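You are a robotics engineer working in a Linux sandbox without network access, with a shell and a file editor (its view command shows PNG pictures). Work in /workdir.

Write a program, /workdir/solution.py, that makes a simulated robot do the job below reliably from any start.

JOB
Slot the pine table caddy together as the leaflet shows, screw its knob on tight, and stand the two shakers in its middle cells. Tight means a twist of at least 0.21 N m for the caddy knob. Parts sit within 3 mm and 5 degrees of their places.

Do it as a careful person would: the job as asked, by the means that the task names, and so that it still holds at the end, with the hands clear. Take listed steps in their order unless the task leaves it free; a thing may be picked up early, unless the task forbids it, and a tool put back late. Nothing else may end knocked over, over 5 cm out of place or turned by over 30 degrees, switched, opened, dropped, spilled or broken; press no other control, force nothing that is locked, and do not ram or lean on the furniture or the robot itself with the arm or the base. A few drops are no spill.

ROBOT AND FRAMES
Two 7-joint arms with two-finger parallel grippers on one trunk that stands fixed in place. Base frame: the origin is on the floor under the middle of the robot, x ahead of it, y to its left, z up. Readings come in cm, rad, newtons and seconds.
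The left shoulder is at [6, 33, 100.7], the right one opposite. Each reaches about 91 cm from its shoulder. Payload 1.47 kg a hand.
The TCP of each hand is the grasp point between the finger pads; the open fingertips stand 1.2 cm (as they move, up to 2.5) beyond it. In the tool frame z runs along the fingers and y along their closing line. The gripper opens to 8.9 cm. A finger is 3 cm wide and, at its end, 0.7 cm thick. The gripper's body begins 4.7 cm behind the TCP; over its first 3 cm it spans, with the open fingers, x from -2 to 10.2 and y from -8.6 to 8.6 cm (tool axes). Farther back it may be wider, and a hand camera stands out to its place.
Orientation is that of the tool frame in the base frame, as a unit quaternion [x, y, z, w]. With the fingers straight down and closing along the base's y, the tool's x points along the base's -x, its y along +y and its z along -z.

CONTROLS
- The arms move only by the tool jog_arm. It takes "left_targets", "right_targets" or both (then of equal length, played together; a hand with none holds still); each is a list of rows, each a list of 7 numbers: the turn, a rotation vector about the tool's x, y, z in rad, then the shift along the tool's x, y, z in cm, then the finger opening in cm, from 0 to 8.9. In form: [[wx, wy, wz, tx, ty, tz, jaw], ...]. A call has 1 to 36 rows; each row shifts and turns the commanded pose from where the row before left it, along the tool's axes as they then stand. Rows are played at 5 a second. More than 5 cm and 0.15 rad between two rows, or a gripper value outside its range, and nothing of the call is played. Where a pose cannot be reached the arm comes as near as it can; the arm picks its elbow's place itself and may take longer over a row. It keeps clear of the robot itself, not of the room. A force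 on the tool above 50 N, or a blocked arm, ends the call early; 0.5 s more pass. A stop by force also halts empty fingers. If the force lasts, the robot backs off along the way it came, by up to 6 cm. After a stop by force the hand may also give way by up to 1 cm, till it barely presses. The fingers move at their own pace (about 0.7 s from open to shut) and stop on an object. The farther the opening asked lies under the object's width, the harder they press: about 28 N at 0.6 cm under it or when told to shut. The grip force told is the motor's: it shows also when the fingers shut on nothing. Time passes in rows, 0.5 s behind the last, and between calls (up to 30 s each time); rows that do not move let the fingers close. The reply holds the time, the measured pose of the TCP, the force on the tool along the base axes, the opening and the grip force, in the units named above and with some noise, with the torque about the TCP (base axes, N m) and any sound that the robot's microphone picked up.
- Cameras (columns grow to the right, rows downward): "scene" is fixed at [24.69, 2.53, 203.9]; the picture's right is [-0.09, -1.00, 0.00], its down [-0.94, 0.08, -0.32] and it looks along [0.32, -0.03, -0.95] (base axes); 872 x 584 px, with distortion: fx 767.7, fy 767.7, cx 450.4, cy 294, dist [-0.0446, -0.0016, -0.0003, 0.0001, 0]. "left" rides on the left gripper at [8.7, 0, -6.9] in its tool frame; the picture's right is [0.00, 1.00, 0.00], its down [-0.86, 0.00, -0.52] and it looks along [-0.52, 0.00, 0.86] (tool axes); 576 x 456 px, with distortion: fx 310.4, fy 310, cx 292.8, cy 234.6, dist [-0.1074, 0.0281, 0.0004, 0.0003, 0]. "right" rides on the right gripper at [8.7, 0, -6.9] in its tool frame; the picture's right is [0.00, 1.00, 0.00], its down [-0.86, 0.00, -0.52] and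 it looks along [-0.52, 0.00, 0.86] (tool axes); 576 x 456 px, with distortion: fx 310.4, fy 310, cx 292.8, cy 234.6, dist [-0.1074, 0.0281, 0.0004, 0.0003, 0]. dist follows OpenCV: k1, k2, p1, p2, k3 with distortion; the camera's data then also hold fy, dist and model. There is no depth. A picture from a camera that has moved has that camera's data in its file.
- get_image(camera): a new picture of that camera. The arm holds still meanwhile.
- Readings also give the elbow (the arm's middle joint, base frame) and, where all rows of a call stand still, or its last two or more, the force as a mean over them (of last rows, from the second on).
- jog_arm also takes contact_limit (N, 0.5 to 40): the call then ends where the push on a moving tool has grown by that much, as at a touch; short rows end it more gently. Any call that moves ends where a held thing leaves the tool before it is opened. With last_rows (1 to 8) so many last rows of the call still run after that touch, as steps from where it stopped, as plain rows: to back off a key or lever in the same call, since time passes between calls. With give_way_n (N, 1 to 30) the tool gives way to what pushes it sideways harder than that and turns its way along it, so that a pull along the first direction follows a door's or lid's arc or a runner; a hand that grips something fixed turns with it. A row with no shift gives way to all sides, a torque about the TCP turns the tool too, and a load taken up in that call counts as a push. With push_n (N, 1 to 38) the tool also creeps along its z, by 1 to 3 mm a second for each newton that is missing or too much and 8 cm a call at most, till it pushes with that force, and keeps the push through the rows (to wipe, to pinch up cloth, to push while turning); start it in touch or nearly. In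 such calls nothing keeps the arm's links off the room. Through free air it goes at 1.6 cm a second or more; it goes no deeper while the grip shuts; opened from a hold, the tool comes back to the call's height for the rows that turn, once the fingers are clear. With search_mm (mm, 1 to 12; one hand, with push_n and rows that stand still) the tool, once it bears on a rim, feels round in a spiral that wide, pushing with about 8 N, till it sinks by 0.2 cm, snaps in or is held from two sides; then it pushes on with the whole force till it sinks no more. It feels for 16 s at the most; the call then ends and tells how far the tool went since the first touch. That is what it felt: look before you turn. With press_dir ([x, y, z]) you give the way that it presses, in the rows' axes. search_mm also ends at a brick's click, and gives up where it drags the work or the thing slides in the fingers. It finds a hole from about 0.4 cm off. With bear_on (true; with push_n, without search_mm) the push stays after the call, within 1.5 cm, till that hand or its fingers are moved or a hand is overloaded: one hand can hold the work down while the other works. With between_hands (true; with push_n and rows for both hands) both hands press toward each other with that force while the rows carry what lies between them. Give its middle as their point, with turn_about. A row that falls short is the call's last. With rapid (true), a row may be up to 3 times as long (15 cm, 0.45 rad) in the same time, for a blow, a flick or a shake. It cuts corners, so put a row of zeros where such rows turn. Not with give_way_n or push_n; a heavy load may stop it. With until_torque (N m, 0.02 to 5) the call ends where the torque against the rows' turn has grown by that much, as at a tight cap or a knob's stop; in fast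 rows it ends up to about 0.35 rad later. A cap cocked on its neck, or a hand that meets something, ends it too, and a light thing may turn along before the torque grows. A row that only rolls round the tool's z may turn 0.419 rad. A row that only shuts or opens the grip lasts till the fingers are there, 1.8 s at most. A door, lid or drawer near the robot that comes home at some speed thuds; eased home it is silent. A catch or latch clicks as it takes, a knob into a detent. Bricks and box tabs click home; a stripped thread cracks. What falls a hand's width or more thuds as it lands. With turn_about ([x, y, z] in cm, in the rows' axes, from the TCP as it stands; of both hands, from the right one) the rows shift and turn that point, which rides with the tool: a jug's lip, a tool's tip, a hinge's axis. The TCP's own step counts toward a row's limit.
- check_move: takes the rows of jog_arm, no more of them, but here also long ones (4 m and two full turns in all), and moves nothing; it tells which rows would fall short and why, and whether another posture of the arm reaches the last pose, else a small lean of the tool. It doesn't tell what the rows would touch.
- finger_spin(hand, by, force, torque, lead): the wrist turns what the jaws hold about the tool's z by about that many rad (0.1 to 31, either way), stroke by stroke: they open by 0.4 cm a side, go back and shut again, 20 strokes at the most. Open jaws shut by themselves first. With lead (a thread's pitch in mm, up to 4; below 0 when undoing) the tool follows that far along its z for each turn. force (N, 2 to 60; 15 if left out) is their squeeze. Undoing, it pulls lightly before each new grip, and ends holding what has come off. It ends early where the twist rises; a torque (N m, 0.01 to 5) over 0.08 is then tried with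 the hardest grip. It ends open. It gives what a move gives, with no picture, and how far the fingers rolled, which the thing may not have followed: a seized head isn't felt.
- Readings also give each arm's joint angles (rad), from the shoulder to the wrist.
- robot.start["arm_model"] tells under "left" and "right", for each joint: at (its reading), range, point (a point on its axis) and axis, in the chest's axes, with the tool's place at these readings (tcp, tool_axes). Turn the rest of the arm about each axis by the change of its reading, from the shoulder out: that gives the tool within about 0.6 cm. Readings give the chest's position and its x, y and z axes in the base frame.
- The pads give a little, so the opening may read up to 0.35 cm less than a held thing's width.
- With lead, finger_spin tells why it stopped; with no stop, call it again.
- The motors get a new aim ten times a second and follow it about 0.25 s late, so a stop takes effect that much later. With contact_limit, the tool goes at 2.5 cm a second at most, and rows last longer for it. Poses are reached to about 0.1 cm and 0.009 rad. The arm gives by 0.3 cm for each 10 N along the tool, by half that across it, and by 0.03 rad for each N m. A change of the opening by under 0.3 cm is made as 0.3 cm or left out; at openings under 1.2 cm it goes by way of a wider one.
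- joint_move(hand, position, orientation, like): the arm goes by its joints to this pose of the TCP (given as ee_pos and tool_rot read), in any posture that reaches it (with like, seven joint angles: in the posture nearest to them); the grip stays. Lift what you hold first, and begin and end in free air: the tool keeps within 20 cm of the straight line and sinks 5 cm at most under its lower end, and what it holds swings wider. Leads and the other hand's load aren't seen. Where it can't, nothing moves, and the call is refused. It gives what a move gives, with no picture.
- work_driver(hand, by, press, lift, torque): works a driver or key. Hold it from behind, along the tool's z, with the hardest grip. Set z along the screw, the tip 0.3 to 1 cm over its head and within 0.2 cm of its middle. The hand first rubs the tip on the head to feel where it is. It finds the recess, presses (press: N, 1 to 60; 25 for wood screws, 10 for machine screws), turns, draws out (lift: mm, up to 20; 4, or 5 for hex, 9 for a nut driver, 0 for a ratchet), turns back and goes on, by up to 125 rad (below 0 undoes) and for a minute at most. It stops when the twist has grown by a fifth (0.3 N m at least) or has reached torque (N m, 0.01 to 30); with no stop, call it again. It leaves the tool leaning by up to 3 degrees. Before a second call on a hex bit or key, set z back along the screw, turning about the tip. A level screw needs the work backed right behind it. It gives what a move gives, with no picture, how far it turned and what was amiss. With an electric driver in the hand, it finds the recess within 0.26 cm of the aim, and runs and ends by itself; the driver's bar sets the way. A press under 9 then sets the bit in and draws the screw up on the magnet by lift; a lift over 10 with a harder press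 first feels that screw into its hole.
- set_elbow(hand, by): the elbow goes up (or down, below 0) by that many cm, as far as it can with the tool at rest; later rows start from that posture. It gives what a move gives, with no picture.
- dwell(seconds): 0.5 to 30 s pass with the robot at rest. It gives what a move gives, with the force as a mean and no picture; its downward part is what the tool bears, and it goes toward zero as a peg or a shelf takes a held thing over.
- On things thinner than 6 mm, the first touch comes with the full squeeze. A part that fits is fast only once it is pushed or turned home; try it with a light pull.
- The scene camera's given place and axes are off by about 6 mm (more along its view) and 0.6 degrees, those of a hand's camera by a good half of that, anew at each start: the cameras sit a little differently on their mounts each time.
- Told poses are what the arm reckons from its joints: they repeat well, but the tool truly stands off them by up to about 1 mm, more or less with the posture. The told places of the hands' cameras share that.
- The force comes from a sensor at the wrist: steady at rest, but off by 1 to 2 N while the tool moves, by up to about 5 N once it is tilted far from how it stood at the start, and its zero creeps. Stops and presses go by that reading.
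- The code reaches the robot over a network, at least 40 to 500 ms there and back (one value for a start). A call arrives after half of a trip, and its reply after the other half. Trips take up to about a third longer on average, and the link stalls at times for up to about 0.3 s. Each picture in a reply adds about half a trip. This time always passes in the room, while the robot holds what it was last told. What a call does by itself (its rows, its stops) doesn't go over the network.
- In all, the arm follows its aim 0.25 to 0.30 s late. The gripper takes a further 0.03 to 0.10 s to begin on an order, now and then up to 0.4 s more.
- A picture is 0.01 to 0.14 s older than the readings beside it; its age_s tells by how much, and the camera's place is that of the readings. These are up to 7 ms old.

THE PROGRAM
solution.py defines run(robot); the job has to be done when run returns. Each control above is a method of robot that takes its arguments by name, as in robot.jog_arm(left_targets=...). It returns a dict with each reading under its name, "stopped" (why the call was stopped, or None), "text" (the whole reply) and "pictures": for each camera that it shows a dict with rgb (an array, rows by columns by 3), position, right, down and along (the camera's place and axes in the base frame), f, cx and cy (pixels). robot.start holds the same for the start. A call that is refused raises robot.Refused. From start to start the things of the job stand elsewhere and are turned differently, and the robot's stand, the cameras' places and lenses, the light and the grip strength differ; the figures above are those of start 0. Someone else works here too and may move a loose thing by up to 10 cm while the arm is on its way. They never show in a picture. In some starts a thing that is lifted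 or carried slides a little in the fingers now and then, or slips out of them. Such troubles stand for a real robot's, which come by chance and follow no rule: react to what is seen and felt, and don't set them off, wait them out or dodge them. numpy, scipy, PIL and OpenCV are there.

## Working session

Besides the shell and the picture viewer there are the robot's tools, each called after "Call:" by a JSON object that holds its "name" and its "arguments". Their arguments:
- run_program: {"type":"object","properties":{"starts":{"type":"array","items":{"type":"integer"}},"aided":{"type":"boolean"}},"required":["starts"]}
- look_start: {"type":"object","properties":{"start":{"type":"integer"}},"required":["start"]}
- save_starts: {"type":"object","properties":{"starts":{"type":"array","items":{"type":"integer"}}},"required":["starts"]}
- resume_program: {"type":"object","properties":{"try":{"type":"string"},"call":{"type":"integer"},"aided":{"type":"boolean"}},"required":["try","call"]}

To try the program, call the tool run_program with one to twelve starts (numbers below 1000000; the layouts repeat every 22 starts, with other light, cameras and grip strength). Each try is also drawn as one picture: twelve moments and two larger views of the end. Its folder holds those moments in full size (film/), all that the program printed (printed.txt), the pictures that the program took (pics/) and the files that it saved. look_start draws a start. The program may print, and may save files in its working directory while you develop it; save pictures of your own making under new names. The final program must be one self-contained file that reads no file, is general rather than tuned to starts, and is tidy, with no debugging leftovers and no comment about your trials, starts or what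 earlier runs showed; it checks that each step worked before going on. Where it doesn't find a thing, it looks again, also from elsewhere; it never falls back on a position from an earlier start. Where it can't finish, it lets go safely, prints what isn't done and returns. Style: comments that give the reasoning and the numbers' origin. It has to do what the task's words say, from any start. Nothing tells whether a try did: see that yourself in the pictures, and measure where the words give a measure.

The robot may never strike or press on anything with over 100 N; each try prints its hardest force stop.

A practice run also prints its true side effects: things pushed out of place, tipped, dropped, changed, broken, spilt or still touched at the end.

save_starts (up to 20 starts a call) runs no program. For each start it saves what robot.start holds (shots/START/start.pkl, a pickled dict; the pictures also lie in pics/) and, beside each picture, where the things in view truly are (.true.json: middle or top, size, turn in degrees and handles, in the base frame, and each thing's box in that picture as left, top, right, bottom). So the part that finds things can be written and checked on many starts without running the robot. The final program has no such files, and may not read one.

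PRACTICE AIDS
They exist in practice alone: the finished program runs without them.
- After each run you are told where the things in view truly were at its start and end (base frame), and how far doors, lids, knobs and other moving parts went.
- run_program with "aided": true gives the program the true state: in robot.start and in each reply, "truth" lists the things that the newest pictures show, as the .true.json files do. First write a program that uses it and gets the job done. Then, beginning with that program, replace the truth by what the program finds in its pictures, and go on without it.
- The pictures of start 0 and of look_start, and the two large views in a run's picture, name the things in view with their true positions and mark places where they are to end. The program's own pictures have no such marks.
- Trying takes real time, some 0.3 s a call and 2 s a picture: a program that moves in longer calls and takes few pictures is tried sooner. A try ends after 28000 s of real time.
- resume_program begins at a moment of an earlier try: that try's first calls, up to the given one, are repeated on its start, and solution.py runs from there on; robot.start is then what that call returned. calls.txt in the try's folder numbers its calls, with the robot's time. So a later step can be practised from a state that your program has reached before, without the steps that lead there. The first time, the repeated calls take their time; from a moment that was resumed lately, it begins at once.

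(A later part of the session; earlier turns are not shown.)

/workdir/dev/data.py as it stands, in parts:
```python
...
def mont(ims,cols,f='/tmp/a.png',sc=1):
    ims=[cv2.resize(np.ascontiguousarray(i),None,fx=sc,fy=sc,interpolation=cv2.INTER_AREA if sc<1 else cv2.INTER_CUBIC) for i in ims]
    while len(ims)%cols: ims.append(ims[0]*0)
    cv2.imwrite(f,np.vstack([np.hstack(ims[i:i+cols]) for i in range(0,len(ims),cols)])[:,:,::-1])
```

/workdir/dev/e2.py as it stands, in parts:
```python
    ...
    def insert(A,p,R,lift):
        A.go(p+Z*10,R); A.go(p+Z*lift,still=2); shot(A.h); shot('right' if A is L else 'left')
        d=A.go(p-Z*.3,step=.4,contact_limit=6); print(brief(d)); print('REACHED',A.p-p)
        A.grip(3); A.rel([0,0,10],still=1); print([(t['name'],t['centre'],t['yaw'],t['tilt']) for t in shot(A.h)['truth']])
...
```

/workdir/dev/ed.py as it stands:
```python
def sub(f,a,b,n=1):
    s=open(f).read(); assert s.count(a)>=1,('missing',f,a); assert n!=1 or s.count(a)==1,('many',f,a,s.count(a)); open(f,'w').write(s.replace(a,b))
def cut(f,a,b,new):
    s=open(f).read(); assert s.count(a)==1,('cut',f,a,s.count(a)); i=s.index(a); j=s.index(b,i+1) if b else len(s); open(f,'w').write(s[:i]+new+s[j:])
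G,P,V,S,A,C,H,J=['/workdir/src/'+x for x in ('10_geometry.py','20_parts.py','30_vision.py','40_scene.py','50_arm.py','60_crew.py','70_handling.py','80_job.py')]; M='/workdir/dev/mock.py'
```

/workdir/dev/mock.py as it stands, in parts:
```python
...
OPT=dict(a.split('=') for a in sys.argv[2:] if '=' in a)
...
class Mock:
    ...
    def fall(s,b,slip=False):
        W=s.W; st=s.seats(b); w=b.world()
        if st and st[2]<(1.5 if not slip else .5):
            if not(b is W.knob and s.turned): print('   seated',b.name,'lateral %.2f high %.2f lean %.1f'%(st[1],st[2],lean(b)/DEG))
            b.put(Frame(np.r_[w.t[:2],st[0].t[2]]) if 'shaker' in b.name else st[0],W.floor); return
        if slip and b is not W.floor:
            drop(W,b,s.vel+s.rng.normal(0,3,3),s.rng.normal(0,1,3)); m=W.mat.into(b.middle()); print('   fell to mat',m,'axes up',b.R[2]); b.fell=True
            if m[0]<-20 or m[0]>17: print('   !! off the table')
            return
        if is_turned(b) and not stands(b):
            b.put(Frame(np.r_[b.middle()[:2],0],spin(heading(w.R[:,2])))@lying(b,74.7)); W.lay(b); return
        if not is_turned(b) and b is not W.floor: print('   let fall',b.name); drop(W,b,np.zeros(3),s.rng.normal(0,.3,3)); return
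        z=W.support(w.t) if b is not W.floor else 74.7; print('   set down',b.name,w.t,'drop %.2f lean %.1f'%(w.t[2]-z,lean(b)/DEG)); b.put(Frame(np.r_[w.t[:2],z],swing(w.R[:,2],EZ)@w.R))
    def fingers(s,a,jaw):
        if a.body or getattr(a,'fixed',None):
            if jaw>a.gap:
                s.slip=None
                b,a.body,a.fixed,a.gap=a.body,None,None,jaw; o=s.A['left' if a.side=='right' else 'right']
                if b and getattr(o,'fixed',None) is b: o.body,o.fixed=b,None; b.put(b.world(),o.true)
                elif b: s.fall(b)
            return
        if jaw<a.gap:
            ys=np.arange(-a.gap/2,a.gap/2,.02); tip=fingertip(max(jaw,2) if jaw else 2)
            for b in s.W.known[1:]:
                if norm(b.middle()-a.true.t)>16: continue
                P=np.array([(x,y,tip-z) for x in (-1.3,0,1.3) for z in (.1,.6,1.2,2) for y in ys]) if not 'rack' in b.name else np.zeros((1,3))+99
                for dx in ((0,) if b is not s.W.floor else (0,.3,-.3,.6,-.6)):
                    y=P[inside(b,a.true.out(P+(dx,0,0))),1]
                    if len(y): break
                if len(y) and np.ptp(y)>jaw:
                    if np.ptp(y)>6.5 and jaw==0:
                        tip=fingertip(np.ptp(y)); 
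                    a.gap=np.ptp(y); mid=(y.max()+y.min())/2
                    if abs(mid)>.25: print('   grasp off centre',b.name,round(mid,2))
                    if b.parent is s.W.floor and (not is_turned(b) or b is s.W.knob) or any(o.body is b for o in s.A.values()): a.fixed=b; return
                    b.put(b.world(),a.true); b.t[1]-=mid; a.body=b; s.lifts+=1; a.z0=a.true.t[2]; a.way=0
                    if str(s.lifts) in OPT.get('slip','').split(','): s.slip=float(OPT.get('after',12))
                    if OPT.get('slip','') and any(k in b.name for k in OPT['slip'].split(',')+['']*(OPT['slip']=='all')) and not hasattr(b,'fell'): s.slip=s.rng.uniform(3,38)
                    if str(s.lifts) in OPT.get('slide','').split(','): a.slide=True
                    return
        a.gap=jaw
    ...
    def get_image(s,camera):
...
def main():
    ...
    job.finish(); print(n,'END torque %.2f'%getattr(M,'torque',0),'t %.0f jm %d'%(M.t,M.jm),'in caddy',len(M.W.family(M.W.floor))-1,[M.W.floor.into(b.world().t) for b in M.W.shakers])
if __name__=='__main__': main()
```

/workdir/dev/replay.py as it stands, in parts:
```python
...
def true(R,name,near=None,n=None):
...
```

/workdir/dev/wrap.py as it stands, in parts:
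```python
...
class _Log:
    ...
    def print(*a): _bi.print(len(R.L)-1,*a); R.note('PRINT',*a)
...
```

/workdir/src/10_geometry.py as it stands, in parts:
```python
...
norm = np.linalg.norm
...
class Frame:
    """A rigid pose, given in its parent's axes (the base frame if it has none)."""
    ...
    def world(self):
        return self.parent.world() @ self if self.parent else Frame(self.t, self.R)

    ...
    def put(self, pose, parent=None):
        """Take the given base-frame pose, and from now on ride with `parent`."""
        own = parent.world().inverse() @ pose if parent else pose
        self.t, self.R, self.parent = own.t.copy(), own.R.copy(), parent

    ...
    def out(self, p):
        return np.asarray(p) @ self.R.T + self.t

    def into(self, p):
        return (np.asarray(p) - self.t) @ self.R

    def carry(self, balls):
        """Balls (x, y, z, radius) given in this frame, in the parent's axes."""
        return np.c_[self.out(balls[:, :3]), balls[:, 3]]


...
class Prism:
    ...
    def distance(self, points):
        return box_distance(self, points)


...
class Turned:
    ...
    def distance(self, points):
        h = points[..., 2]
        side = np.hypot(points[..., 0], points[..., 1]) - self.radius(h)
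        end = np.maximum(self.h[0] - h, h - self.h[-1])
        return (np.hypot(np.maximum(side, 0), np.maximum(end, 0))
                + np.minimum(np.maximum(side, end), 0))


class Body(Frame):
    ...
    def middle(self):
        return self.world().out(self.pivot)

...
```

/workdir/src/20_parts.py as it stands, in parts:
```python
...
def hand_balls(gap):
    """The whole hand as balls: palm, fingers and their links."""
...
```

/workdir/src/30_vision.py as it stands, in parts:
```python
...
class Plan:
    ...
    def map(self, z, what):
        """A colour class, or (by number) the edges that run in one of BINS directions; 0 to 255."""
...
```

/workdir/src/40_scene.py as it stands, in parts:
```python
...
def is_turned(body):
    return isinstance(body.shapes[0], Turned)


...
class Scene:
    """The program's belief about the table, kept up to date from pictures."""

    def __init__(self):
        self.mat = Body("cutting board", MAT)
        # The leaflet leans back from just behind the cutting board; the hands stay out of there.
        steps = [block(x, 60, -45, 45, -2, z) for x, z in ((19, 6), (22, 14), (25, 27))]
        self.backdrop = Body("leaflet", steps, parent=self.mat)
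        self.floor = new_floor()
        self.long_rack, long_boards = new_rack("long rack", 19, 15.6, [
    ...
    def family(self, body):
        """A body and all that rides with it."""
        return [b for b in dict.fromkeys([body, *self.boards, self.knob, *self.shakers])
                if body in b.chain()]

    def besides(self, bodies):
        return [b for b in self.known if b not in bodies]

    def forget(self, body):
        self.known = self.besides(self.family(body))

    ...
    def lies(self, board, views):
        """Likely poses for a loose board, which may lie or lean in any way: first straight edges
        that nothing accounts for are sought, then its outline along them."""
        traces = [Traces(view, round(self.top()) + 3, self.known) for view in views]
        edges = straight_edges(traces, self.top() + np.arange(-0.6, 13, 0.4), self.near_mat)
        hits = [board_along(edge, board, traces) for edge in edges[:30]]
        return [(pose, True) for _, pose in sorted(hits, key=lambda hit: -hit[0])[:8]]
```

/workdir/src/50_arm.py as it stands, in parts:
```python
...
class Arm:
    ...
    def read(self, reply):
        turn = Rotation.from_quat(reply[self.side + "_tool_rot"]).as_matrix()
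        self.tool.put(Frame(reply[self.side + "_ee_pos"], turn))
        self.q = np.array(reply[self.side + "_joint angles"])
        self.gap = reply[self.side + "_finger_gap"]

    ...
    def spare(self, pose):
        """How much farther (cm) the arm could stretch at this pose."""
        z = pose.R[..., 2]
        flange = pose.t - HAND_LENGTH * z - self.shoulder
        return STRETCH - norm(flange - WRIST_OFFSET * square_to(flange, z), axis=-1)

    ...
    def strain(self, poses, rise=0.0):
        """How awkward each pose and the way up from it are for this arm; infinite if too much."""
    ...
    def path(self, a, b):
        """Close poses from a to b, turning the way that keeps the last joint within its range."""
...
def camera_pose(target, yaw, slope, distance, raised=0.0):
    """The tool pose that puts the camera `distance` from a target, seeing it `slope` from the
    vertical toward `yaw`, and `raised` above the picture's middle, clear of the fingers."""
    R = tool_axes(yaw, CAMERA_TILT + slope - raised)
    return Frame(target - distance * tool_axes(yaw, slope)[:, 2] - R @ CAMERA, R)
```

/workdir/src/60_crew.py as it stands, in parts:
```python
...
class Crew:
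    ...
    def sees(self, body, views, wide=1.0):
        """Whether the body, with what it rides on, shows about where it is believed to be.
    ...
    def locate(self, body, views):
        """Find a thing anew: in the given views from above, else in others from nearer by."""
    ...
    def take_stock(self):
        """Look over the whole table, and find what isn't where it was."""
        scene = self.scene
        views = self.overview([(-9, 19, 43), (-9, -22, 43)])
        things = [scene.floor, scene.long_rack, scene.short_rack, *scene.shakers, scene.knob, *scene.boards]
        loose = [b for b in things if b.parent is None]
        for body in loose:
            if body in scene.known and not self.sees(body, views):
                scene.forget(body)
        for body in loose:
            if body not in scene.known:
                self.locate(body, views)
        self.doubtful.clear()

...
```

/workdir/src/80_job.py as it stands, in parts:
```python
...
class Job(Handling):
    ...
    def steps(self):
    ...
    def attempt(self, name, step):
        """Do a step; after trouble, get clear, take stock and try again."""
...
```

```bash
cd /workdir; cat > dev/drops.py <<'E'
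"""python dev/drops.py START steps=2,3 seeds=0,1,2 [v=1] [pics=1] [pdb=file]: forks the mock at each step and drops that step's part"""
import sys,io,traceback
exec(compile(open('/workdir/dev/mock.py').read().replace("if __name__=='__main__': main()",""),'mock','exec'),globals())
n=int(sys.argv[1]); loud={k:OPT.pop(k) for k in ('v','pics') if k in OPT}; M=Mock(n); job=Job(M); want=[int(x) for x in OPT.get('steps','2,3,4,5,6,7,8,9,11,12').split(',')]
def child(k,seed,name,step):
    OPT.update(loud); OPT['slip']='all'; M.rng=np.random.default_rng(1000*n+100*k+seed); t0=M.t; c0=time.time(); buf=io.StringIO(); ho=[0]
    f=Job.hand_over
    def hand_over(s,*a): ho[0]+=1; return f(s,*a)
    Job.hand_over=hand_over
    if OPT.get('hook'): exec(open(OPT['hook']).read(),globals())
    if loud.get('v'):
        tr=job.travel
        def travel(arm,goal,jaw=None): print('   travel',M.calls,arm.side,goal.t,'z',goal.R[:,2],arm.held and arm.held.name); tr(arm,goal,jaw)
        job.travel=travel
    with contextlib.redirect_stdout(sys.stdout if loud else buf):
        try: ok=job.attempt(name,step)
        except Exception: print(traceback.format_exc()[-400:]); ok=False
    L=[l.strip().replace(name+': ','') for l in buf.getvalue().split('\n') if l.strip() and not any(w in l for w in ('SLIP','slipped','seated','set down'))]
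    print(f'{n} s{k} r{seed}','ok' if ok else 'FAIL','ho%d t%.0f cpu%.0f'%(ho[0],M.t-t0,time.time()-c0),' | '.join(dict.fromkeys(L)).replace('fell to mat ','').replace('axes up ','')[:330],flush=True)
for k,(name,step) in enumerate(job.steps()[:max(want)+1]):
    if k in want:
        for seed in map(int,OPT.get('seeds','0,1').split(',')):
            sys.stdout.flush()
            if os.fork()==0: child(k,seed,name,step); os._exit(0)
            os.wait()
    if k<max(want):
        with contextlib.redirect_stdout(io.StringIO()): ok=job.attempt(name,step)
        if not ok: print(n,'parent failed',name); break
E
sed -i 's/s.slip=s.rng.uniform(3,38)/s.slip=s.rng.uniform(4,45)/' dev/mock.py
(python dev/drops.py 0 steps=2,3,4,7,8 seeds=0,1,2,3 > /tmp/d0.txt 2>&1 &  timeout 570 python dev/drops.py 5 steps=2,3,5,6,8 seeds=0,1,2,3 > /tmp/d1.txt 2>&1; wait); cat /tmp/d0.txt /tmp/d1.txt
```

```text
0 s2 r0 ok ho0 t131 cpu90 [ 0.06 25.82  4.17] [0.11 0.11 0.99] | the side rail is nowhere to be seen
0 s2 r1 ok ho0 t64 cpu12 [ 0.31 15.67  6.43] [-0.4  -0.02  0.92]
0 s2 r2 FAIL ho0 t36 cpu23 [-2.04 16.71  2.17] [-0.    0.99 -0.14] | the side rail is out of reach
0 s2 r3 ok ho0 t100 cpu20 [-0.98  4.69  4.2 ] [0. 0. 1.]
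0 s3 r0 ok ho0 t77 cpu18 [-3.22 18.32  2.06] [-0.02 -0.82  0.58]
0 s3 r1 ok ho1 t120 cpu28 [ 0.61 19.14  3.53] [-0.05  0.81  0.58]
0 s3 r2 ok ho1 t103 cpu22 [ 0.69 20.67  2.5 ] [-0. -1.  0.]
0 s3 r3 ok ho1 t98 cpu28 [-4.59 16.38  4.91] [ 0.37 -0.93  0.06]
0 s4 r0 FAIL ho0 t39 cpu24 [  6.53 -13.03   0.68] [ 0.   -1.   -0.09] | the cross board is out of reach
0 s4 r1 ok ho0 t68 cpu16 [  6.41 -17.34   3.5 ] [-0.  0.  1.]
0 s4 r2 ok ho0 t75 cpu15 [  3.41 -10.29   2.76] [-0.   -0.53  0.85]
0 s4 r3 ok ho1 t92 cpu21 [  5.7  -15.44   2.03] [ 0.05 -0.9  -0.43]
0 s7 r0 FAIL ho0 t170 cpu67 [  2.52 -36.66   0.82] [-0.    0.83 -0.56] | the cross board is out of reach | the cross board is nowhere to be seen
0 s7 r1 ok ho1 t95 cpu16 [  6.27 -29.86   2.5 ] [-0. -1. -0.]
0 s7 r2 ok ho0 t65 cpu11 [  2.36 -27.85   3.5 ] [ 0. -0.  1.]
0 s7 r3 ok ho1 t94 cpu16 [  3.77 -29.83   2.5 ] [ 0. -1.  0.]
0 s8 r0 FAIL ho0 t167 cpu49 [-1.77 25.43  2.8 ] [ 0.  1. -0.] | the long rack is nowhere to be seen
0 s8 r1 ok ho0 t84 cpu15 [-8.   17.68  6.68] [0.39 0.9  0.21]
0 s8 r2 ok ho0 t81 cpu15 [-4.87 20.06  4.29] [0.13 0.77 0.62]
0 s8 r3 ok ho1 t118 cpu22 [-3.42  4.41  8.1 ] [ 0. -1.  0.]
5 s2 r0 ok ho0 t68 cpu13 [-0.81  1.84  4.2 ] [-0. -0.  1.]
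5 s2 r1 ok ho0 t54 cpu12 [-0.31 -1.85  4.2 ] [-0. -0.  1.]
5 s2 r2 FAIL ho0 t43 cpu20 [ 2.71 -2.12  1.35] [-0.02 -0.96 -0.28] | the side rail is out of reach
5 s2 r3 ok ho1 t101 cpu19 [3.17 6.9  1.37] [-0.02 -0.96 -0.26]
5 s3 r0 ok ho0 t107 cpu25 [-14.09  -1.15   4.2 ] [-0.  0.  1.]
5 s3 r1 ok ho0 t74 cpu15 [-1.39 19.44  4.36] [-0.08  0.12  0.99]
5 s3 r2 FAIL ho0 t164 cpu46 [-18.4   -2.59   0.5 ] [ 0.    0.88 -0.48] | the side rail is out of reach | grasp off centre caddy floor -2.61 | grasp off centre caddy floor 1.08 | grasp off centre caddy floor -0.75 | grasp off centre caddy floor 0.31 | grasp off centre caddy floor -0.3
5 s3 r3 ok ho1 t106 cpu36 [-14.59   0.37   1.8 ] [ 0.  1. -0.]
5 s5 r0 ok ho1 t94 cpu27 [-7.41  0.44  6.4 ] [0.   1.   0.01]
5 s5 r1 ok ho1 t99 cpu24 [-4.63 -4.19  4.97] [ 0.33 -0.93 -0.18] | !! call 157 HIT cross board in caddy floor -0.05
5 s5 r2 ok ho0 t70 cpu17 [-5.86 -2.74  7.15] [ 0.33 -0.42  0.85]
5 s5 r3 FAIL ho0 t37 cpu22 [  5.97 -24.25   2.5 ] [-0.  1. -0.] | the cross board is out of reach
5 s6 r0 ok ho1 t92 cpu26 [ -0.27 -14.33   2.19] [-0.   -0.99 -0.13]
5 s6 r1 ok ho1 t107 cpu23 [-5.74 -9.18  4.64] [ 0.27 -0.94 -0.23]
5 s6 r2 ok ho1 t85 cpu19 [  0.8  -17.49   2.5 ] [ 0. -1.  0.]
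5 s6 r3 ok ho0 t95 cpu17 [ -4.2  -20.27   3.59] [0.14 0.67 0.73] | !! call 175 HIT left hand in pepper shaker -0.85 | !! call 177 HIT left hand in pepper shaker -1.14 | !! call 179 HIT left hand in pepper shaker -1.14 | !! call 181 HIT right hand in pepper shaker -0.38 | !! call 183 HIT right hand in pepper shaker -1.04 | !! call 185 HIT right hand in p
5 s8 r0 ok ho1 t209 cpu43 [-3.89 23.03  4.1 ] [ 0. -0.  1.] | grasp off centre middle rail 0.42 | let fall middle rail | grasp off centre middle rail 0.48 | grasp off centre middle rail 0.41 | the middle rail couldn't be taken | grasp off centre middle rail 0.34
5 s8 r1 ok ho1 t105 cpu17 [-0.19 35.17  1.59] [ 0.02 -0.82 -0.57] | !! call 220 HIT middle rail in salt shaker -0.04
5 s8 r2 ok ho1 t104 cpu18 [-4.06 14.54  1.75] [-0.    0.96 -0.28]
5 s8 r3 FAIL ho0 t117 cpu30 [ 0.53 32.04  5.7 ] [-0.  0.  1.] | the middle rail stops 0.4 cm above its place | there is no free way for the right hand
```

```bash
cd /workdir; cat > /tmp/hook1.py <<'E'
_pl=Job.plan
def plan(s,body,goals):
    r=_pl(s,body,goals)
    if r is None:
        tb=min([b for b in M.W.known if b.shapes is body.shapes],key=lambda b:norm(b.middle()-body.middle()))
        print('NOPLAN',body.middle(),'err',body.middle()-tb.middle(),body.R[2],tb.world().R[2])
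        for nm,gs in (('flat',flat_grips),('rim',rim_grips)) if not is_turned(body) else (('ly',grips),):
            rows=[]
            for g in gs(body):
                hb=g.pose.carry(np.vstack([hand_balls(round(g.width,1)),hand_balls(round(g.opening,1))])); D={b.name:(b.distance(hb[:,:3])-hb[:,3]) for b in s.scene.besides([body])}; w=min(D,key=lambda k:D[k].min())
                rows.append((D[w].min(),w,D[w].argmin()%len(hand_balls(1.)),g))
            rows.sort(key=lambda r:-r[0]); print(nm,'free',sum(r[0]>.08 for r in rows),'of',len(rows))
            ok=[r for r in rows[:400] if min(a.strain([r[3].pose],3)[0] for a in s.arms)<99]
            for r in rows[:2]+ok[:3]: print('    %.2f'%r[0],r[1],r[2],body.into(r[3].point),'z',r[3].pose.R[:,2],'spare',[round(float(a.spare(r[3].pose)),1) for a in s.arms],[round(float(a.strain([r[3].pose],3)[0]),1) for a in s.arms])
        pic=M.get_image.__func__; a=M.A['left']; a.true.put(camera_pose(body.middle(),0.5,.5,40)); M.A['right'].true.put(Frame((0,0,200))); cv2.imwrite('/tmp/np_%d_%d_%d.png'%(n,k,seed),M.get_image('left')['pictures']['left']['rgb'][...,::-1]); sys.stdout.flush(); os._exit(0)
    return r
Job.plan=plan
E
sed -i 's/exec(open(OPT\[.hook.\]).read(),globals())/globals().update(seed=seed); exec(open(OPT["hook"]).read(),globals())/; s/^def child(k,seed,name,step):/def child(k,seed,name,step):/' dev/drops.py
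sed -i "s/for seed in map(int,OPT.get('seeds','0,1').split(',')):/for seed in ([int(c.split(':')[1]) for c in OPT['cases'].split(',') if int(c.split(':')[0])==k] if 'cases' in OPT else map(int,OPT.get('seeds','0,1').split(','))):/; s/want=\[int(x) for x in OPT.get('steps','2,3,4,5,6,7,8,9,11,12')/want=[int(x.split(':')[0]) for x in OPT.get('cases',OPT.get('steps','2,3,4,5,6,7,8,9,11,12'))/; s/for k in ('v','pics') if/for k in ('v','pics','loud') if/" dev/drops.py
(python dev/drops.py 0 cases=2:2,4:0,7:0 loud=1 hook=/tmp/hook1.py > /tmp/d0.txt 2>&1 &  python dev/drops.py 5 cases=2:2,5:3 loud=1 hook=/tmp/hook1.py > /tmp/d1.txt 2>&1; wait); cat /tmp/d0.txt /tmp/d1.txt | grep -v -i slip; python -c "
import sys,glob,cv2; sys.path.insert(0,'dev'); from data import mont
mont([cv2.imread(f)[...,::-1] for f in sorted(glob.glob('/tmp/np_*'))],3,sc=.7)"
```

```text
   fell to mat [-2.04 16.71  2.17] axes up [-0.    0.99 -0.14]
NOPLAN [67.89 21.08 76.84] err [-0.   -0.07 -0.03] [-0.   -0.99 -0.12] [-0.    0.99 -0.14]
flat free 2 of 1260
    0.10 side rail 26 [-10.2    0.23   3.36] z [ 0.01  0.32 -0.95] spare [-4.0, -13.7] [inf, inf]
    0.10 side rail 49 [-10.2    0.23   3.36] z [ 0.01  0.32 -0.95] spare [-4.0, -13.7] [inf, inf]
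    0.05 side rail 49 [-10.14  -0.07   3.36] z [ 0.22  0.31 -0.93] spare [1.4, -9.6] [0.6, inf]
    0.03 side rail 49 [-10.14   0.13   3.36] z [ 0.22  0.31 -0.93] spare [1.4, -9.6] [0.6, inf]
    -0.00 side rail 26 [-10.07  -0.37   3.36] z [ 0.43  0.28 -0.86] spare [6.7, -6.0] [3.2, inf]
rim free 0 of 960
    -0.92 cutting board 44 [11.4  -0.    2.95] z [ 0.85 -0.52 -0.06] spare [32.6, -5.8] [inf, inf]
    -0.94 cutting board 44 [11.22  0.    2.46] z [ 0.98 -0.2  -0.02] spare [33.1, 1.9] [inf, 6.7]
    -0.94 cutting board 44 [11.22  0.    2.46] z [ 0.98 -0.2  -0.02] spare [33.1, 1.9] [inf, 6.7]
    -1.04 cutting board 70 [11.22  0.    3.66] z [ 0.98 -0.2  -0.02] spare [32.8, 2.9] [inf, 4.5]
    -1.08 cutting board 69 [11.22  0.    3.14] z [0.99 0.15 0.02] spare [31.1, 8.7] [inf, 9.3]
   fell to mat [  6.53 -13.03   0.68] axes up [ 0.   -1.   -0.09]
NOPLAN [75.93 -8.83 75.43] err [-0.01 -0.09  0.05] [ 0.    1.   -0.09] [ 0.   -1.   -0.09]
flat free 36 of 900
    0.43 cutting board 23 [-6.93  0.86  3.  ] z [-0.43 -0.04 -0.9 ] spare [-27.1, -21.3] [inf, inf]
    0.43 cutting board 23 [-6.93  0.86  3.  ] z [-0.43 -0.04 -0.9 ] spare [-27.1, -21.3] [inf, inf]
    -0.13 short rack 52 [0.13 0.86 3.  ] z [ 0.41 -0.13 -0.9 ] spare [-0.1, 5.4] [5.2, 2.5]
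    -0.13 short rack 23 [0.13 0.86 3.  ] z [ 0.41 -0.13 -0.9 ] spare [-0.1, 5.4] [1.9, 0.3]
    -0.13 short rack 52 [0.13 0.66 3.  ] z [ 0.41 -0.13 -0.9 ] spare [-0.2, 5.4] [5.2, 2.5]
rim free 0 of 640
    -0.72 cutting board 41 [-7.72  0.    2.46] z [-0.96  0.28 -0.02] spare [-51.8, -40.1] [inf, inf]
    -0.80 cutting board 57 [-7.9  -0.    4.55] z [-0.81  0.59 -0.05] spare [-51.4, -34.0] [inf, inf]
    -2.37 cutting board 11 [ 6.04 -0.    0.78] z [ 0.28  0.96 -0.09] spare [-21.8, 9.8] [inf, 3.2]
    -2.37 cutting board 11 [ 6.04 -0.    0.78] z [ 0.28  0.96 -0.09] spare [-21.8, 9.8] [inf, 3.2]
    -2.38 cutting board 12 [ 6.04 -0.    0.78] z [ 0.28  0.96 -0.09] spare [-21.8, 9.8] [inf, 1.7]
   fell to mat [  2.52 -36.66   0.82] axes up [-0.    0.83 -0.56]
NOPLAN [62.82 15.26 81.79] err [0.49 3.32 2.69] [ 0.01 -1.   -0.06] [0. 0. 1.]
flat free 694 of 900
    5.11 cross board 72 [ 6.86 -0.56  3.  ] z [ 0.2   0.06 -0.98] spare [21.8, 5.7] [inf, 3.6]
    5.11 cross board 45 [ 6.86 -0.56  3.  ] z [ 0.2   0.06 -0.98] spare [21.8, 5.7] [0.2, 1.7]
    5.11 cross board 72 [ 6.86 -0.56  3.  ] z [ 0.2   0.06 -0.98] spare [21.8, 5.7] [inf, 3.6]
    5.11 cross board 45 [ 6.86 -0.56  3.  ] z [ 0.2   0.06 -0.98] spare [21.8, 5.7] [0.2, 1.7]
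    5.01 cross board 72 [ 6.93 -0.86  3.  ] z [ 0.41  0.05 -0.91] spare [27.0, 9.4] [3.5, 2.8]
rim free 89 of 640
    2.88 caddy floor 45 [7.72 0.   2.46] z [ 0.98 -0.19 -0.02] spare [35.2, 9.2] [inf, 5.7]
    2.81 caddy floor 72 [7.72 0.   4.06] z [ 0.98 -0.19 -0.02] spare [34.7, 10.6] [inf, 3.9]
    2.88 caddy floor 45 [7.72 0.   2.46] z [ 0.98 -0.19 -0.02] spare [35.2, 9.2] [inf, 5.7]
    2.81 caddy floor 72 [7.72 0.   4.06] z [ 0.98 -0.19 -0.02] spare [34.7, 10.6] [inf, 3.9]
    2.80 caddy floor 46 [ 7.72 -0.    1.94] z [0.99 0.15 0.  ] spare [33.2, 15.2] [inf, 6.6]
   fell to mat [ 2.71 -2.12  1.35] axes up [-0.02 -0.96 -0.28]
NOPLAN [71.16 10.75 76.02] err [ 0.05  0.11 -0.03] [ 0.02  0.96 -0.28] [-0.02 -0.96 -0.28]
flat free 228 of 1260
    0.66 cutting board 49 [10.33  0.86  3.3 ] z [-0.23 -0.42 -0.88] spare [-0.8, -26.7] [inf, inf]
    0.66 cutting board 49 [10.33  0.86  3.3 ] z [-0.23 -0.42 -0.88] spare [-0.8, -26.7] [inf, inf]
    -0.19 caddy floor 52 [6.93 0.27 2.74] z [-0.05 -0.41 -0.91] spare [4.7, -19.7] [0.5, inf]
    -0.19 caddy floor 52 [6.93 0.27 2.74] z [-0.05 -0.41 -0.91] spare [4.7, -19.7] [0.5, inf]
    -0.19 caddy floor 23 [6.93 0.27 2.74] z [-0.05 -0.41 -0.91] spare [4.7, -19.7] [0.7, inf]
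rim free 0 of 960
    -1.82 cutting board 10 [-7.58  0.    4.82] z [-0.95  0.12  0.28] spare [-38.7, -37.1] [inf, inf]
    -1.82 cutting board 10 [-7.58  0.    4.82] z [-0.95  0.12  0.28] spare [-38.7, -37.1] [inf, inf]
    -1.87 cutting board 11 [-9.05  0.    1.8 ] z [ 0.8   0.55 -0.23] spare [4.9, 12.8] [5.6, 4.1]
    -1.92 caddy floor 8 [-7.09 -0.    1.8 ] z [ 0.8   0.55 -0.23] spare [6.3, 11.9] [5.2, 4.1]
    -1.94 cutting board 74 [-9.05  0.    1.8 ] z [ 0.8   0.55 -0.23] spare [4.9, 12.8] [5.6, 4.1]
   fell to mat [  5.97 -24.25   2.5 ] axes up [-0.  1. -0.]
NOPLAN [ 74.05 -11.46  77.24] err [0.06 0.08 0.04] [-0.    1.    0.01] [-0.  1. -0.]
flat free 450 of 900
    1.73 short rack 23 [6.93 0.86 3.  ] z [-0.43 -0.01 -0.9 ] spare [-26.7, -18.8] [inf, inf]
    1.73 short rack 23 [6.93 0.86 3.  ] z [-0.43 -0.01 -0.9 ] spare [-26.7, -18.8] [inf, inf]
    1.41 short rack 25 [-6.93  0.86  3.  ] z [ 0.42 -0.01 -0.91] spare [3.8, 15.8] [1.5, 1.6]
    1.41 short rack 25 [-6.93  0.86  3.  ] z [ 0.42 -0.01 -0.91] spare [3.8, 15.8] [1.5, 1.6]
    1.41 short rack 50 [-6.93  0.86  3.  ] z [ 0.42 -0.01 -0.91] spare [3.8, 15.8] [3.2, 3.8]
rim free 0 of 640
    -0.57 cutting board 43 [7.72 0.   3.54] z [-0.98  0.18  0.  ] spare [-49.8, -39.4] [inf, inf]
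    -0.60 cutting board 70 [7.72 0.   1.94] z [-0.98  0.18  0.  ] spare [-49.2, -39.6] [inf, inf]
    -1.97 cutting board 73 [-6.04  0.    5.22] z [ 0.18  0.98 -0.01] spare [-26.2, 8.8] [inf, 3.3]
    -1.97 cutting board 73 [-6.04  0.    5.22] z [ 0.18  0.98 -0.01] spare [-26.2, 8.8] [inf, 3.3]
    -1.97 cutting board 48 [-6.04  0.    5.22] z [ 0.18  0.98 -0.01] spare [-26.2, 8.8] [inf, 1.7]
```

View /tmp/a.png

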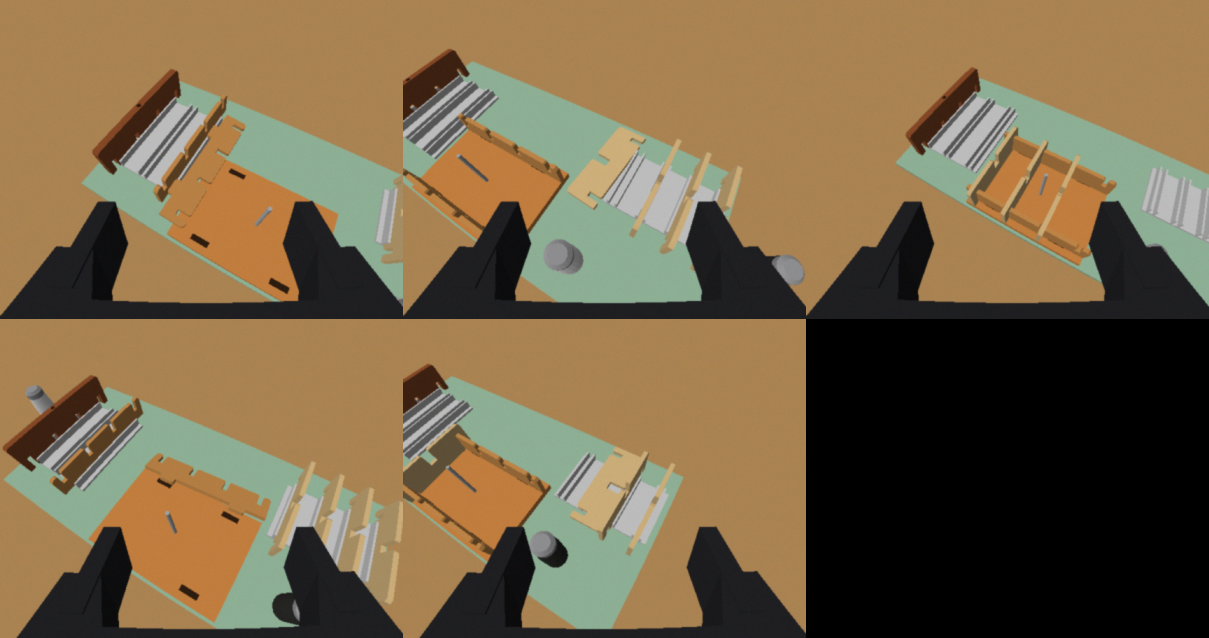

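```bash
cd /workdir; python - <<'E'
exec(open('dev/ed.py').read())
cut(C,'''        for body in loose:
            if body in scene.known and not self.sees(body, views):''',"        self.doubtful.clear()",'''        unseen = [b for b in loose if b in scene.known and not self.sees(b, views)]
        # What has fallen comes first, as it may hide something that hasn't moved at all.
        for body in sorted(loose, key=lambda b: (b not in self.fallen, b in unseen)):
            needed = body not in (scene.long_rack, scene.short_rack) or scene.family(body)[1:]
            if body not in scene.known or body in unseen and needed and not self.sees(body, views):
                for other in unseen:
                    if other is not body and is_turned(other) and not self.sees(other, views):
                        scene.forget(other)
                self.locate(body, views)
''')
sub(S,"        return [(pose, True) for _, pose in sorted(hits, key=lambda hit: -hit[0])[:8]]","        return [(pose, True) for score, pose in sorted(hits, key=lambda hit: -hit[0])[:8] if score > 0.22]")
E
cat > /tmp/hook2.py <<'E'
_ba=board_along; _lies=Scene.lies
def lies(s,board,views):
    hits=[]
    def ba(*a): r=_ba(*a); hits.append(r); return r
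    globals()['board_along']=ba; r=_lies(s,board,views); tb=[b for b in M.W.boards if hasattr(b,'fell')][0]
    print('LIES',len(views),[(round(float(sc),2),round(float(norm(p.out(board.pivot)-tb.middle())),1)) for sc,p in sorted(hits,key=lambda h:-h[0])[:5]]); return r
Scene.lies=lies
_f=Scene.find
def find(s,b,*a):
    r=_f(s,b,*a); print('FIND',b.name,'%.2f'%r,min(norm(x.middle()-b.middle()) for x in M.W.known if x.shapes is b.shapes).round(2)); return r
Scene.find=find
E
(python dev/drops.py 0 cases=2:0,7:0,8:0 loud=1 hook=/tmp/hook2.py > /tmp/d0.txt 2>&1 &  python dev/drops.py 5 cases=6:3,8:0,8:3 v=1 hook=/tmp/hook2.py > /tmp/d1.txt 2>&1; wait); cat /tmp/d0.txt  | grep -v -i slip | cut -c1-150; cat /tmp/d1.txt | grep -v -E 'SLIP|joint_m' | cut -c1-130 | head -120
```

```text
   fell to mat [ 0.06 25.82  4.17] axes up [0.11 0.11 0.99]
LIES 4 [(0.11, 16.3), (0.11, 16.7), (0.1, 16.6), (0.08, 0.3), (0.08, 5.1)]
FIND side rail 0.00 5.05
LIES 4 [(0.09, 4.6), (0.08, 21.8), (0.08, 1.0), (0.07, 0.9), (0.07, 20.1)]
FIND side rail 0.00 5.05
LIES 4 [(0.07, 7.4), (0.07, 1.7), (0.07, 7.3), (0.07, 6.8), (0.07, 8.4)]
FIND side rail 0.00 5.05
LIES 4 [(0.1, 51.6), (0.09, 51.9), (0.07, 4.8), (0.07, 12.3), (0.06, 1.5)]
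FIND side rail 0.00 5.05
slot in side rail 1: the side rail is nowhere to be seen
LIES 4 [(0.11, 16.3), (0.11, 16.7), (0.1, 16.6), (0.08, 0.3), (0.08, 5.1)]
FIND side rail 0.00 5.05
LIES 4 [(0.09, 4.6), (0.08, 21.6), (0.08, 1.0), (0.07, 16.0), (0.07, 22.2)]
FIND side rail 0.00 5.05
LIES 4 [(0.07, 8.4), (0.07, 7.2), (0.07, 1.7), (0.07, 6.8), (0.06, 7.5)]
FIND side rail 0.00 5.05
LIES 4 [(0.1, 51.6), (0.09, 51.9), (0.07, 5.3), (0.07, 8.8), (0.07, 22.0)]
FIND side rail 0.00 5.05
slot in side rail 1: the side rail is nowhere to be seen
LIES 4 [(0.11, 16.3), (0.11, 16.7), (0.1, 16.7), (0.08, 0.3), (0.08, 10.1)]
FIND side rail 0.00 5.05
LIES 4 [(0.09, 5.2), (0.08, 21.9), (0.08, 20.8), (0.08, 1.0), (0.07, 16.0)]
FIND side rail 0.00 5.05
LIES 4 [(0.07, 7.1), (0.07, 7.2), (0.07, 8.4), (0.07, 6.8), (0.07, 1.7)]
FIND side rail 0.00 5.05
LIES 4 [(0.1, 51.6), (0.09, 51.9), (0.07, 8.8), (0.07, 22.0), (0.07, 4.5)]
FIND side rail 0.00 5.05
slot in side rail 1: the side rail is nowhere to be seen
LIES 4 [(0.11, 16.3), (0.11, 16.7), (0.1, 16.7), (0.08, 7.1), (0.08, 4.1)]
FIND side rail 0.00 5.05
LIES 4 [(0.09, 5.3), (0.08, 21.5), (0.08, 5.7), (0.07, 20.4), (0.07, 16.0)]
FIND side rail 0.00 5.05
LIES 4 [(0.07, 7.2), (0.07, 6.9), (0.07, 6.8), (0.07, 1.7), (0.06, 7.0)]
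FIND side rail 0.00 5.05
LIES 4 [(0.1, 51.6), (0.09, 51.8), (0.07, 4.6), (0.07, 21.8), (0.07, 1.6)]
FIND side rail 0.00 5.05
slot in side rail 1: the side rail is nowhere to be seen
LIES 4 [(0.11, 16.3), (0.11, 16.7), (0.1, 16.7), (0.08, 4.1), (0.08, 1.0)]
FIND side rail 0.00 5.05
LIES 4 [(0.09, 5.0), (0.09, 5.2), (0.08, 21.5), (0.07, 20.7), (0.07, 1.0)]
FIND side rail 0.00 5.05
LIES 4 [(0.07, 7.3), (0.07, 1.7), (0.06, 6.8), (0.06, 7.2), (0.06, 38.5)]
FIND side rail 0.00 5.05
LIES 4 [(0.1, 51.6), (0.09, 51.9), (0.08, 4.3), (0.06, 12.3), (0.06, 1.5)]
FIND side rail 0.00 5.05
slot in side rail 1: the side rail is nowhere to be seen
LIES 4 [(0.11, 16.3), (0.11, 16.7), (0.1, 16.7), (0.08, 5.1), (0.08, 6.8)]
FIND side rail 0.00 5.05
LIES 4 [(0.09, 5.1), (0.09, 5.2), (0.08, 21.6), (0.07, 21.0), (0.07, 6.7)]
FIND side rail 0.00 5.05
LIES 4 [(0.07, 7.2), (0.07, 1.7), (0.07, 7.3), (0.07, 6.8), (0.07, 8.4)]
FIND side rail 0.00 5.05
LIES 4 [(0.1, 51.6), (0.1, 51.3), (0.07, 4.2), (0.07, 4.5), (0.07, 22.0)]
FIND side rail 0.00 5.05
slot in side rail 1: the side rail is nowhere to be seen
0 s2 r0 FAIL ho0 t189 cpu175 
   fell to mat [  2.52 -36.66   0.82] axes up [-0.    0.83 -0.56]
LIES 4 [(0.09, 41.9), (0.09, 42.6), (0.09, 38.1), (0.08, 39.3), (0.08, 20.7)]
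FIND cross board 0.00 13.59
LIES 4 [(0.09, 51.5), (0.09, 63.5), (0.09, 57.1), (0.09, 29.1), (0.09, 57.9)]
FIND cross board 0.00 13.59
LIES 4 [(0.07, 26.8), (0.06, 51.9), (0.06, 32.5), (0.06, 55.8), (0.06, 51.4)]
FIND cross board 0.00 13.59
LIES 4 [(0.1, 24.6), (0.1, 23.3), (0.08, 27.5), (0.07, 52.0), (0.07, 53.0)]
FIND cross board 0.00 13.59
slot in cross board 4: the cross board is nowhere to be seen
LIES 4 [(0.09, 42.2), (0.09, 41.9), (0.09, 42.6), (0.08, 21.7), (0.08, 19.9)]
FIND cross board 0.00 13.59
LIES 4 [(0.09, 63.6), (0.09, 56.7), (0.08, 57.7), (0.08, 46.8), (0.08, 55.5)]
FIND cross board 0.00 13.59
LIES 4 [(0.07, 26.7), (0.06, 27.0), (0.06, 58.2), (0.06, 26.5), (0.06, 53.2)]
FIND cross board 0.00 13.59
LIES 4 [(0.1, 25.4), (0.1, 22.8), (0.08, 27.5), (0.07, 51.5), (0.07, 52.0)]
FIND cross board 0.00 13.59
slot in cross board 4: the cross board is nowhere to be seen
LIES 4 [(0.09, 39.5), (0.09, 38.4), (0.08, 42.5), (0.08, 21.7), (0.07, 20.0)]
FIND cross board 0.00 13.59
LIES 4 [(0.1, 51.6), (0.09, 63.8), (0.09, 57.1), (0.09, 57.9), (0.09, 29.1)]
FIND cross board 0.00 13.59
LIES 4 [(0.07, 26.9), (0.06, 56.5), (0.06, 26.5), (0.06, 58.2), (0.06, 51.4)]
FIND cross board 0.00 13.59
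LIES 4 [(0.1, 25.4), (0.1, 23.3), (0.08, 27.5), (0.07, 52.0), (0.07, 49.6)]
FIND cross board 0.00 13.59
slot in cross board 4: the cross board is nowhere to be seen
LIES 4 [(0.1, 41.6), (0.09, 42.7), (0.09, 38.5), (0.08, 21.3), (0.07, 20.2)]
FIND cross board 0.00 13.59
LIES 4 [(0.09, 56.5), (0.09, 63.5), (0.09, 57.9), (0.08, 63.2), (0.08, 44.9)]
FIND cross board 0.00 13.59
LIES 4 [(0.07, 26.8), (0.07, 26.4), (0.06, 51.4), (0.06, 45.7), (0.06, 26.5)]
FIND cross board 0.00 13.59
LIES 4 [(0.1, 22.7), (0.1, 23.0), (0.09, 27.5), (0.07, 52.0), (0.07, 50.8)]
FIND cross board 0.00 13.59
slot in cross board 4: the cross board is nowhere to be seen
LIES 4 [(0.09, 42.1), (0.07, 21.3), (0.07, 19.9), (0.07, 36.6), (0.07, 20.3)]
FIND cross board 0.00 13.59
LIES 4 [(0.09, 63.5), (0.09, 59.3), (0.08, 57.9), (0.08, 63.2), (0.07, 44.9)]
FIND cross board 0.00 13.59
LIES 4 [(0.08, 26.8), (0.06, 57.2), (0.06, 51.4), (0.06, 45.7), (0.06, 62.4)]
FIND cross board 0.00 13.59
LIES 4 [(0.1, 22.9), (0.1, 25.4), (0.08, 27.5), (0.08, 49.8), (0.07, 53.2)]
FIND cross board 0.00 13.59
slot in cross board 4: the cross board is nowhere to be seen
LIES 4 [(0.09, 39.5), (0.09, 38.1), (0.09, 43.3), (0.08, 39.9), (0.08, 21.7)]
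FIND cross board 0.00 13.59
LIES 4 [(0.09, 64.0), (0.09, 57.1), (0.09, 57.9), (0.09, 29.1), (0.08, 51.6)]
FIND cross board 0.00 13.59
LIES 4 [(0.06, 26.8), (0.06, 58.7), (0.06, 51.4), (0.06, 62.4), (0.06, 32.5)]
FIND cross board 0.00 13.59
LIES 4 [(0.1, 25.4), (0.1, 22.9), (0.08, 27.5), (0.07, 52.6), (0.07, 49.9)]
FIND cross board 0.00 13.59
slot in cross board 4: the cross board is nowhere to be seen
0 s7 r0 FAIL ho0 t200 cpu168 
   fell to mat [-1.77 25.43  2.8 ] axes up [ 0.  1. -0.]
LIES 4 [(0.36, 0.2), (0.35, 0.9), (0.34, 0.2), (0.32, 1.5), (0.3, 0.6)]
FIND middle rail 0.88 0.06
   seated middle rail lateral 0.05 high -0.01 lean 0.2
0 s8 r0 ok ho1 t93 cpu25 
   travel 152 right [ 71.03 -14.93  85.8 ] z [ 0.17 -0.   -0.98] None
   travel 159 right [58.52  7.71 88.29] z [ 0.17 -0.   -0.98] cross board
   fell to mat [ -4.2  -20.27   3.59] axes up [0.14 0.67 0.73]
slot in cross board 3: the cross board slipped out of the fingers
   travel 163 left [ 55.92  32.03 107.32] z [ 0.52  0.   -0.86] None
   travel 165 right [ 55.22  -8.96 107.32] z [ 0.52  0.   -0.86] None
   travel 167 right [53.27 -6.2  97.32] z [ 0.52  0.   -0.86] None
   travel 169 right [66.27 -6.42 97.32] z [ 0.52  0.   -0.86] None
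LIES 4 [(0.35, 0.4), (0.3, 0.2), (0.28, 0.2), (0.25, 0.7), (0.25, 0.2)]
FIND cross board 0.78 0.11
FIND shaker 0.58 0.37
   travel 171 left [ 49.99  49.   100.7 ] z [ 0.24  0.09 -0.97] None
   travel 172 right [ 65.18 -13.58  84.25] z [-0.08  0.71 -0.7 ] None
   travel 179 right [58.95  7.67 88.35] z [ 0.5  -0.01 -0.87] cross board
   travel 182 left [63.59 22.45 91.05] z [-0.13 -0.73 -0.67] None
   touch seated
   seated cross board lateral 0.05 high -0.02 lean 0.2
5 s6 r3 ok ho0 t75 cpu17 
   travel 192 right [ 49.99 -49.   100.7 ] z [ 0.24 -0.09 -0.97] None
   travel 195 left [69.04 44.91 86.99] z [ 0.17 -0.   -0.98] None
   travel 201 left [61.09 11.06 93.6 ] z [-0.   -0.17 -0.98] middle rail
   fell to mat [-3.89 23.03  4.1 ] axes up [ 0. -0.  1.]
slot in the middle rail: the middle rail slipped out of the fingers
   travel 205 left [ 55.92  32.03 107.32] z [ 0.52  0.   -0.86] None
   travel 207 right [ 55.22  -8.96 107.32] z [ 0.52  0.   -0.86] None
   travel 209 left [52.12 36.77 97.32] z [ 0.52  0.   -0.86] None
   travel 211 left [65.12 36.55 97.32] z [ 0.52  0.   -0.86] None
LIES 4 [(0.21, 7.6), (0.2, 1.0), (0.2, 5.2), (0.2, 5.0), (0.2, 1.7)]
FIND middle rail 0.00 12.01
   travel 213 left [61.75 21.93 97.32] z [ 0.52  0.   -0.86] None
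   travel 215 right [52.44  4.08 97.32] z [ 0.52  0.   -0.86] None
LIES 4 [(0.19, 1.5), (0.17, 1.1), (0.15, 5.8), (0.15, 1.7), (0.14, 10.4)]
FIND middle rail 0.00 12.01
   travel 217 left [ 57.31  55.01 102.32] z [ 0.52  0.   -0.86] None
   travel 220 right [ 55.85 -30.98 102.32] z [ 0.52  0.   -0.86] None
LIES 4 [(0.15, 0.6), (0.15, 1.7), (0.14, 4.7), (0.12, 2.3), (0.12, 4.4)]
FIND middle rail 0.00 12.01
   travel 222 left [51.83 27.1  97.32] z [ 0.52  0.   -0.86] None
   travel 224 right [66.22 -9.15 97.32] z [ 0.52  0.   -0.86] None
LIES 4 [(0.16, 2.6), (0.16, 7.1), (0.16, 2.3), (0.15, 2.8), (0.15, 7.6)]
FIND middle rail 0.00 12.01
slot in the middle rail: the middle rail is nowhere to be seen
   travel 226 left [ 55.92  32.03 107.32] z [ 0.52  0.   -0.86] None
   travel 228 right [ 55.22  -8.96 107.32] z [ 0.52  0.   -0.86] None
   travel 230 left [52.12 36.77 97.32] z [ 0.52  0.   -0.86] None
   travel 232 left [65.12 36.55 97.32] z [ 0.52  0.   -0.86] None
LIES 4 [(0.21, 7.9), (0.21, 7.4), (0.21, 5.8), (0.2, 7.3), (0.2, 1.3)]
FIND middle rail 0.00 12.01
   travel 234 left [61.75 21.93 97.32] z [ 0.52  0.   -0.86] None
   travel 236 right [52.44  4.08 97.32] z [ 0.52  0.   -0.86] None
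LIES 4 [(0.19, 1.5), (0.17, 1.1), (0.16, 5.8), (0.16, 0.5), (0.15, 5.8)]
FIND middle rail 0.00 12.01
   travel 238 left [ 57.31  55.01 102.32] z [ 0.52  0.   -0.86] None
   travel 240 right [ 55.85 -30.98 102.32] z [ 0.52  0.   -0.86] None
LIES 4 [(0.15, 0.6), (0.14, 1.7), (0.14, 4.6), (0.13, 7.2), (0.12, 2.3)]
FIND middle rail 0.00 12.01
   travel 242 left [51.83 27.1  97.32] z [ 0.52  0.   -0.86] None
   travel 244 right [66.22 -9.15 97.32] z [ 0.52  0.   -0.86] None
LIES 4 [(0.17, 7.1), (0.16, 2.5), (0.16, 3.0), (0.15, 4.7), (0.15, 4.1)]
FIND middle rail 0.00 12.01
slot in the middle rail: the middle rail is nowhere to be seen
   travel 246 left [ 55.92  32.03 107.32] z [ 0.52  0.   -0.86] None
   travel 248 right [ 55.22  -8.96 107.32] z [ 0.52  0.   -0.86] None
   travel 250 left [52.12 36.77 97.32] z [ 0.52  0.   -0.86] None
   travel 252 left [65.12 36.55 97.32] z [ 0.52  0.   -0.86] None
LIES 4 [(0.21, 7.9), (0.21, 5.8), (0.2, 7.3), (0.2, 1.4), (0.2, 7.6)]
FIND middle rail 0.00 12.01
   travel 254 left [61.75 21.93 97.32] z [ 0.52  0.   -0.86] None
   travel 256 right [52.44  4.08 97.32] z [ 0.52  0.   -0.86] None
LIES 4 [(0.19, 1.5), (0.17, 1.1), (0.16, 5.8), (0.16, 0.5), (0.15, 5.8)]
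FIND middle rail 0.00 12.01
   travel 258 left [ 57.31  55.01 102.32] z [ 0.52  0.   -0.86] None
   travel 260 right [ 55.85 -30.98 102.32] z [ 0.52  0.   -0.86] None
LIES 4 [(0.14, 0.6), (0.14, 1.7), (0.14, 4.6), (0.14, 0.7), (0.13, 7.2)]
FIND middle rail 0.00 12.01
   travel 262 left [51.83 27.1  97.32] z [ 0.52  0.   -0.86] None
   travel 264 right [66.22 -9.15 97.32] z [ 0.52  0.   -0.86] None
LIES 4 [(0.17, 7.1), (0.16, 2.5), (0.16, 3.0), (0.15, 4.7), (0.15, 4.1)]
FIND middle rail 0.00 12.01
slot in the middle rail: the middle rail is nowhere to be seen
   travel 266 left [ 55.92  32.03 107.32] z [ 0.52  0.   -0.86] None
   travel 268 right [ 55.22  -8.96 107.32] z [ 0.52  0.   -0.86] None
   travel 270 left [52.12 36.77 97.32] z [ 0.52  0.   -0.86] None
   travel 272 left [65.12 36.55 97.32] z [ 0.52  0.   -0.86] None
LIES 4 [(0.22, 7.7), (0.21, 7.4), (0.21, 1.3), (0.2, 7.3), (0.2, 7.6)]
FIND middle rail 0.00 12.01
   travel 274 left [61.75 21.93 97.32] z [ 0.52  0.   -0.86] None
   travel 276 right [52.44  4.08 97.32] z [ 0.52  0.   -0.86] None
LIES 4 [(0.19, 3.9), (0.19, 1.5), (0.17, 0.8), (0.16, 5.8), (0.15, 5.8)]
FIND middle rail 0.00 12.01
   travel 278 left [ 57.31  55.01 102.32] z [ 0.52  0.   -0.86] None
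   travel 280 right [ 55.85 -30.98 102.32] z [ 0.52  0.   -0.86] None
LIES 4 [(0.15, 0.6), (0.14, 1.7), (0.14, 4.6), (0.13, 7.2), (0.12, 2.3)]
FIND middle rail 0.00 12.01
   travel 282 left [51.83 27.1  97.32] z [ 0.52  0.   -0.86] None
   travel 284 right [66.22 -9.15 97.32] z [ 0.52  0.   -0.86] None
LIES 4 [(0.16, 7.1), (0.16, 2.5), (0.16, 3.0), (0.16, 7.2), (0.15, 4.7)]
FIND middle rail 0.00 12.01
slot in the middle rail: the middle rail is nowhere to be seen
   travel 286 left [ 55.92  32.03 107.32] z [ 0.52  0.   -0.86] None
   travel 288 right [ 55.22  -8.96 107.32] z [ 0.52  0.   -0.86] None
   travel 290 left [52.12 36.77 97.32] z [ 0.52  0.   -0.86] None
   travel 292 left [65.12 36.55 97.32] z [ 0.52  0.   -0.86] None
LIES 4 [(0.21, 8.0), (0.21, 7.4), (0.21, 5.8), (0.2, 1.4), (0.2, 7.3)]
FIND middle rail 0.00 12.01
   travel 294 left [61.75 21.93 97.32] z [ 0.52  0.   -0.86] None
   travel 296 right [52.44  4.08 97.32] z [ 0.52  0.   -0.86] None
LIES 4 [(0.19, 1.5), (0.17, 0.8), (0.16, 0.5), (0.16, 5.8), (0.15, 1.1)]
FIND middle rail 0.00 12.01
   travel 298 left [ 57.31  55.01 102.32] z [ 0.52  0.   -0.86] None
   travel 300 right [ 55.85 -30.98 102.32] z [ 0.52  0.   -0.86] None
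LIES 4 [(0.15, 0.6), (0.14, 1.7), (0.14, 4.6), (0.12, 7.2), (0.12, 2.3)]
FIND middle rail 0.00 12.01
   travel 302 left [51.83 27.1  97.32] z [ 0.52  0.   -0.86] None
   travel 304 right [66.22 -9.15 97.32] z [ 0.52  0.   -0.86] None
LIES 4 [(0.17, 3.5), (0.17, 7.1), (0.16, 4.7), (0.15, 7.7), (0.15, 4.8)]
FIND middle rail 0.00 12.01
slot in the middle rail: the middle rail is nowhere to be seen
   travel 306 left [ 55.92  32.03 107.32] z [ 0.52  0.   -0.86] None
   travel 308 right [ 55.22  -8.96 107.32] z [ 0.52  0.   -0.86] None
```

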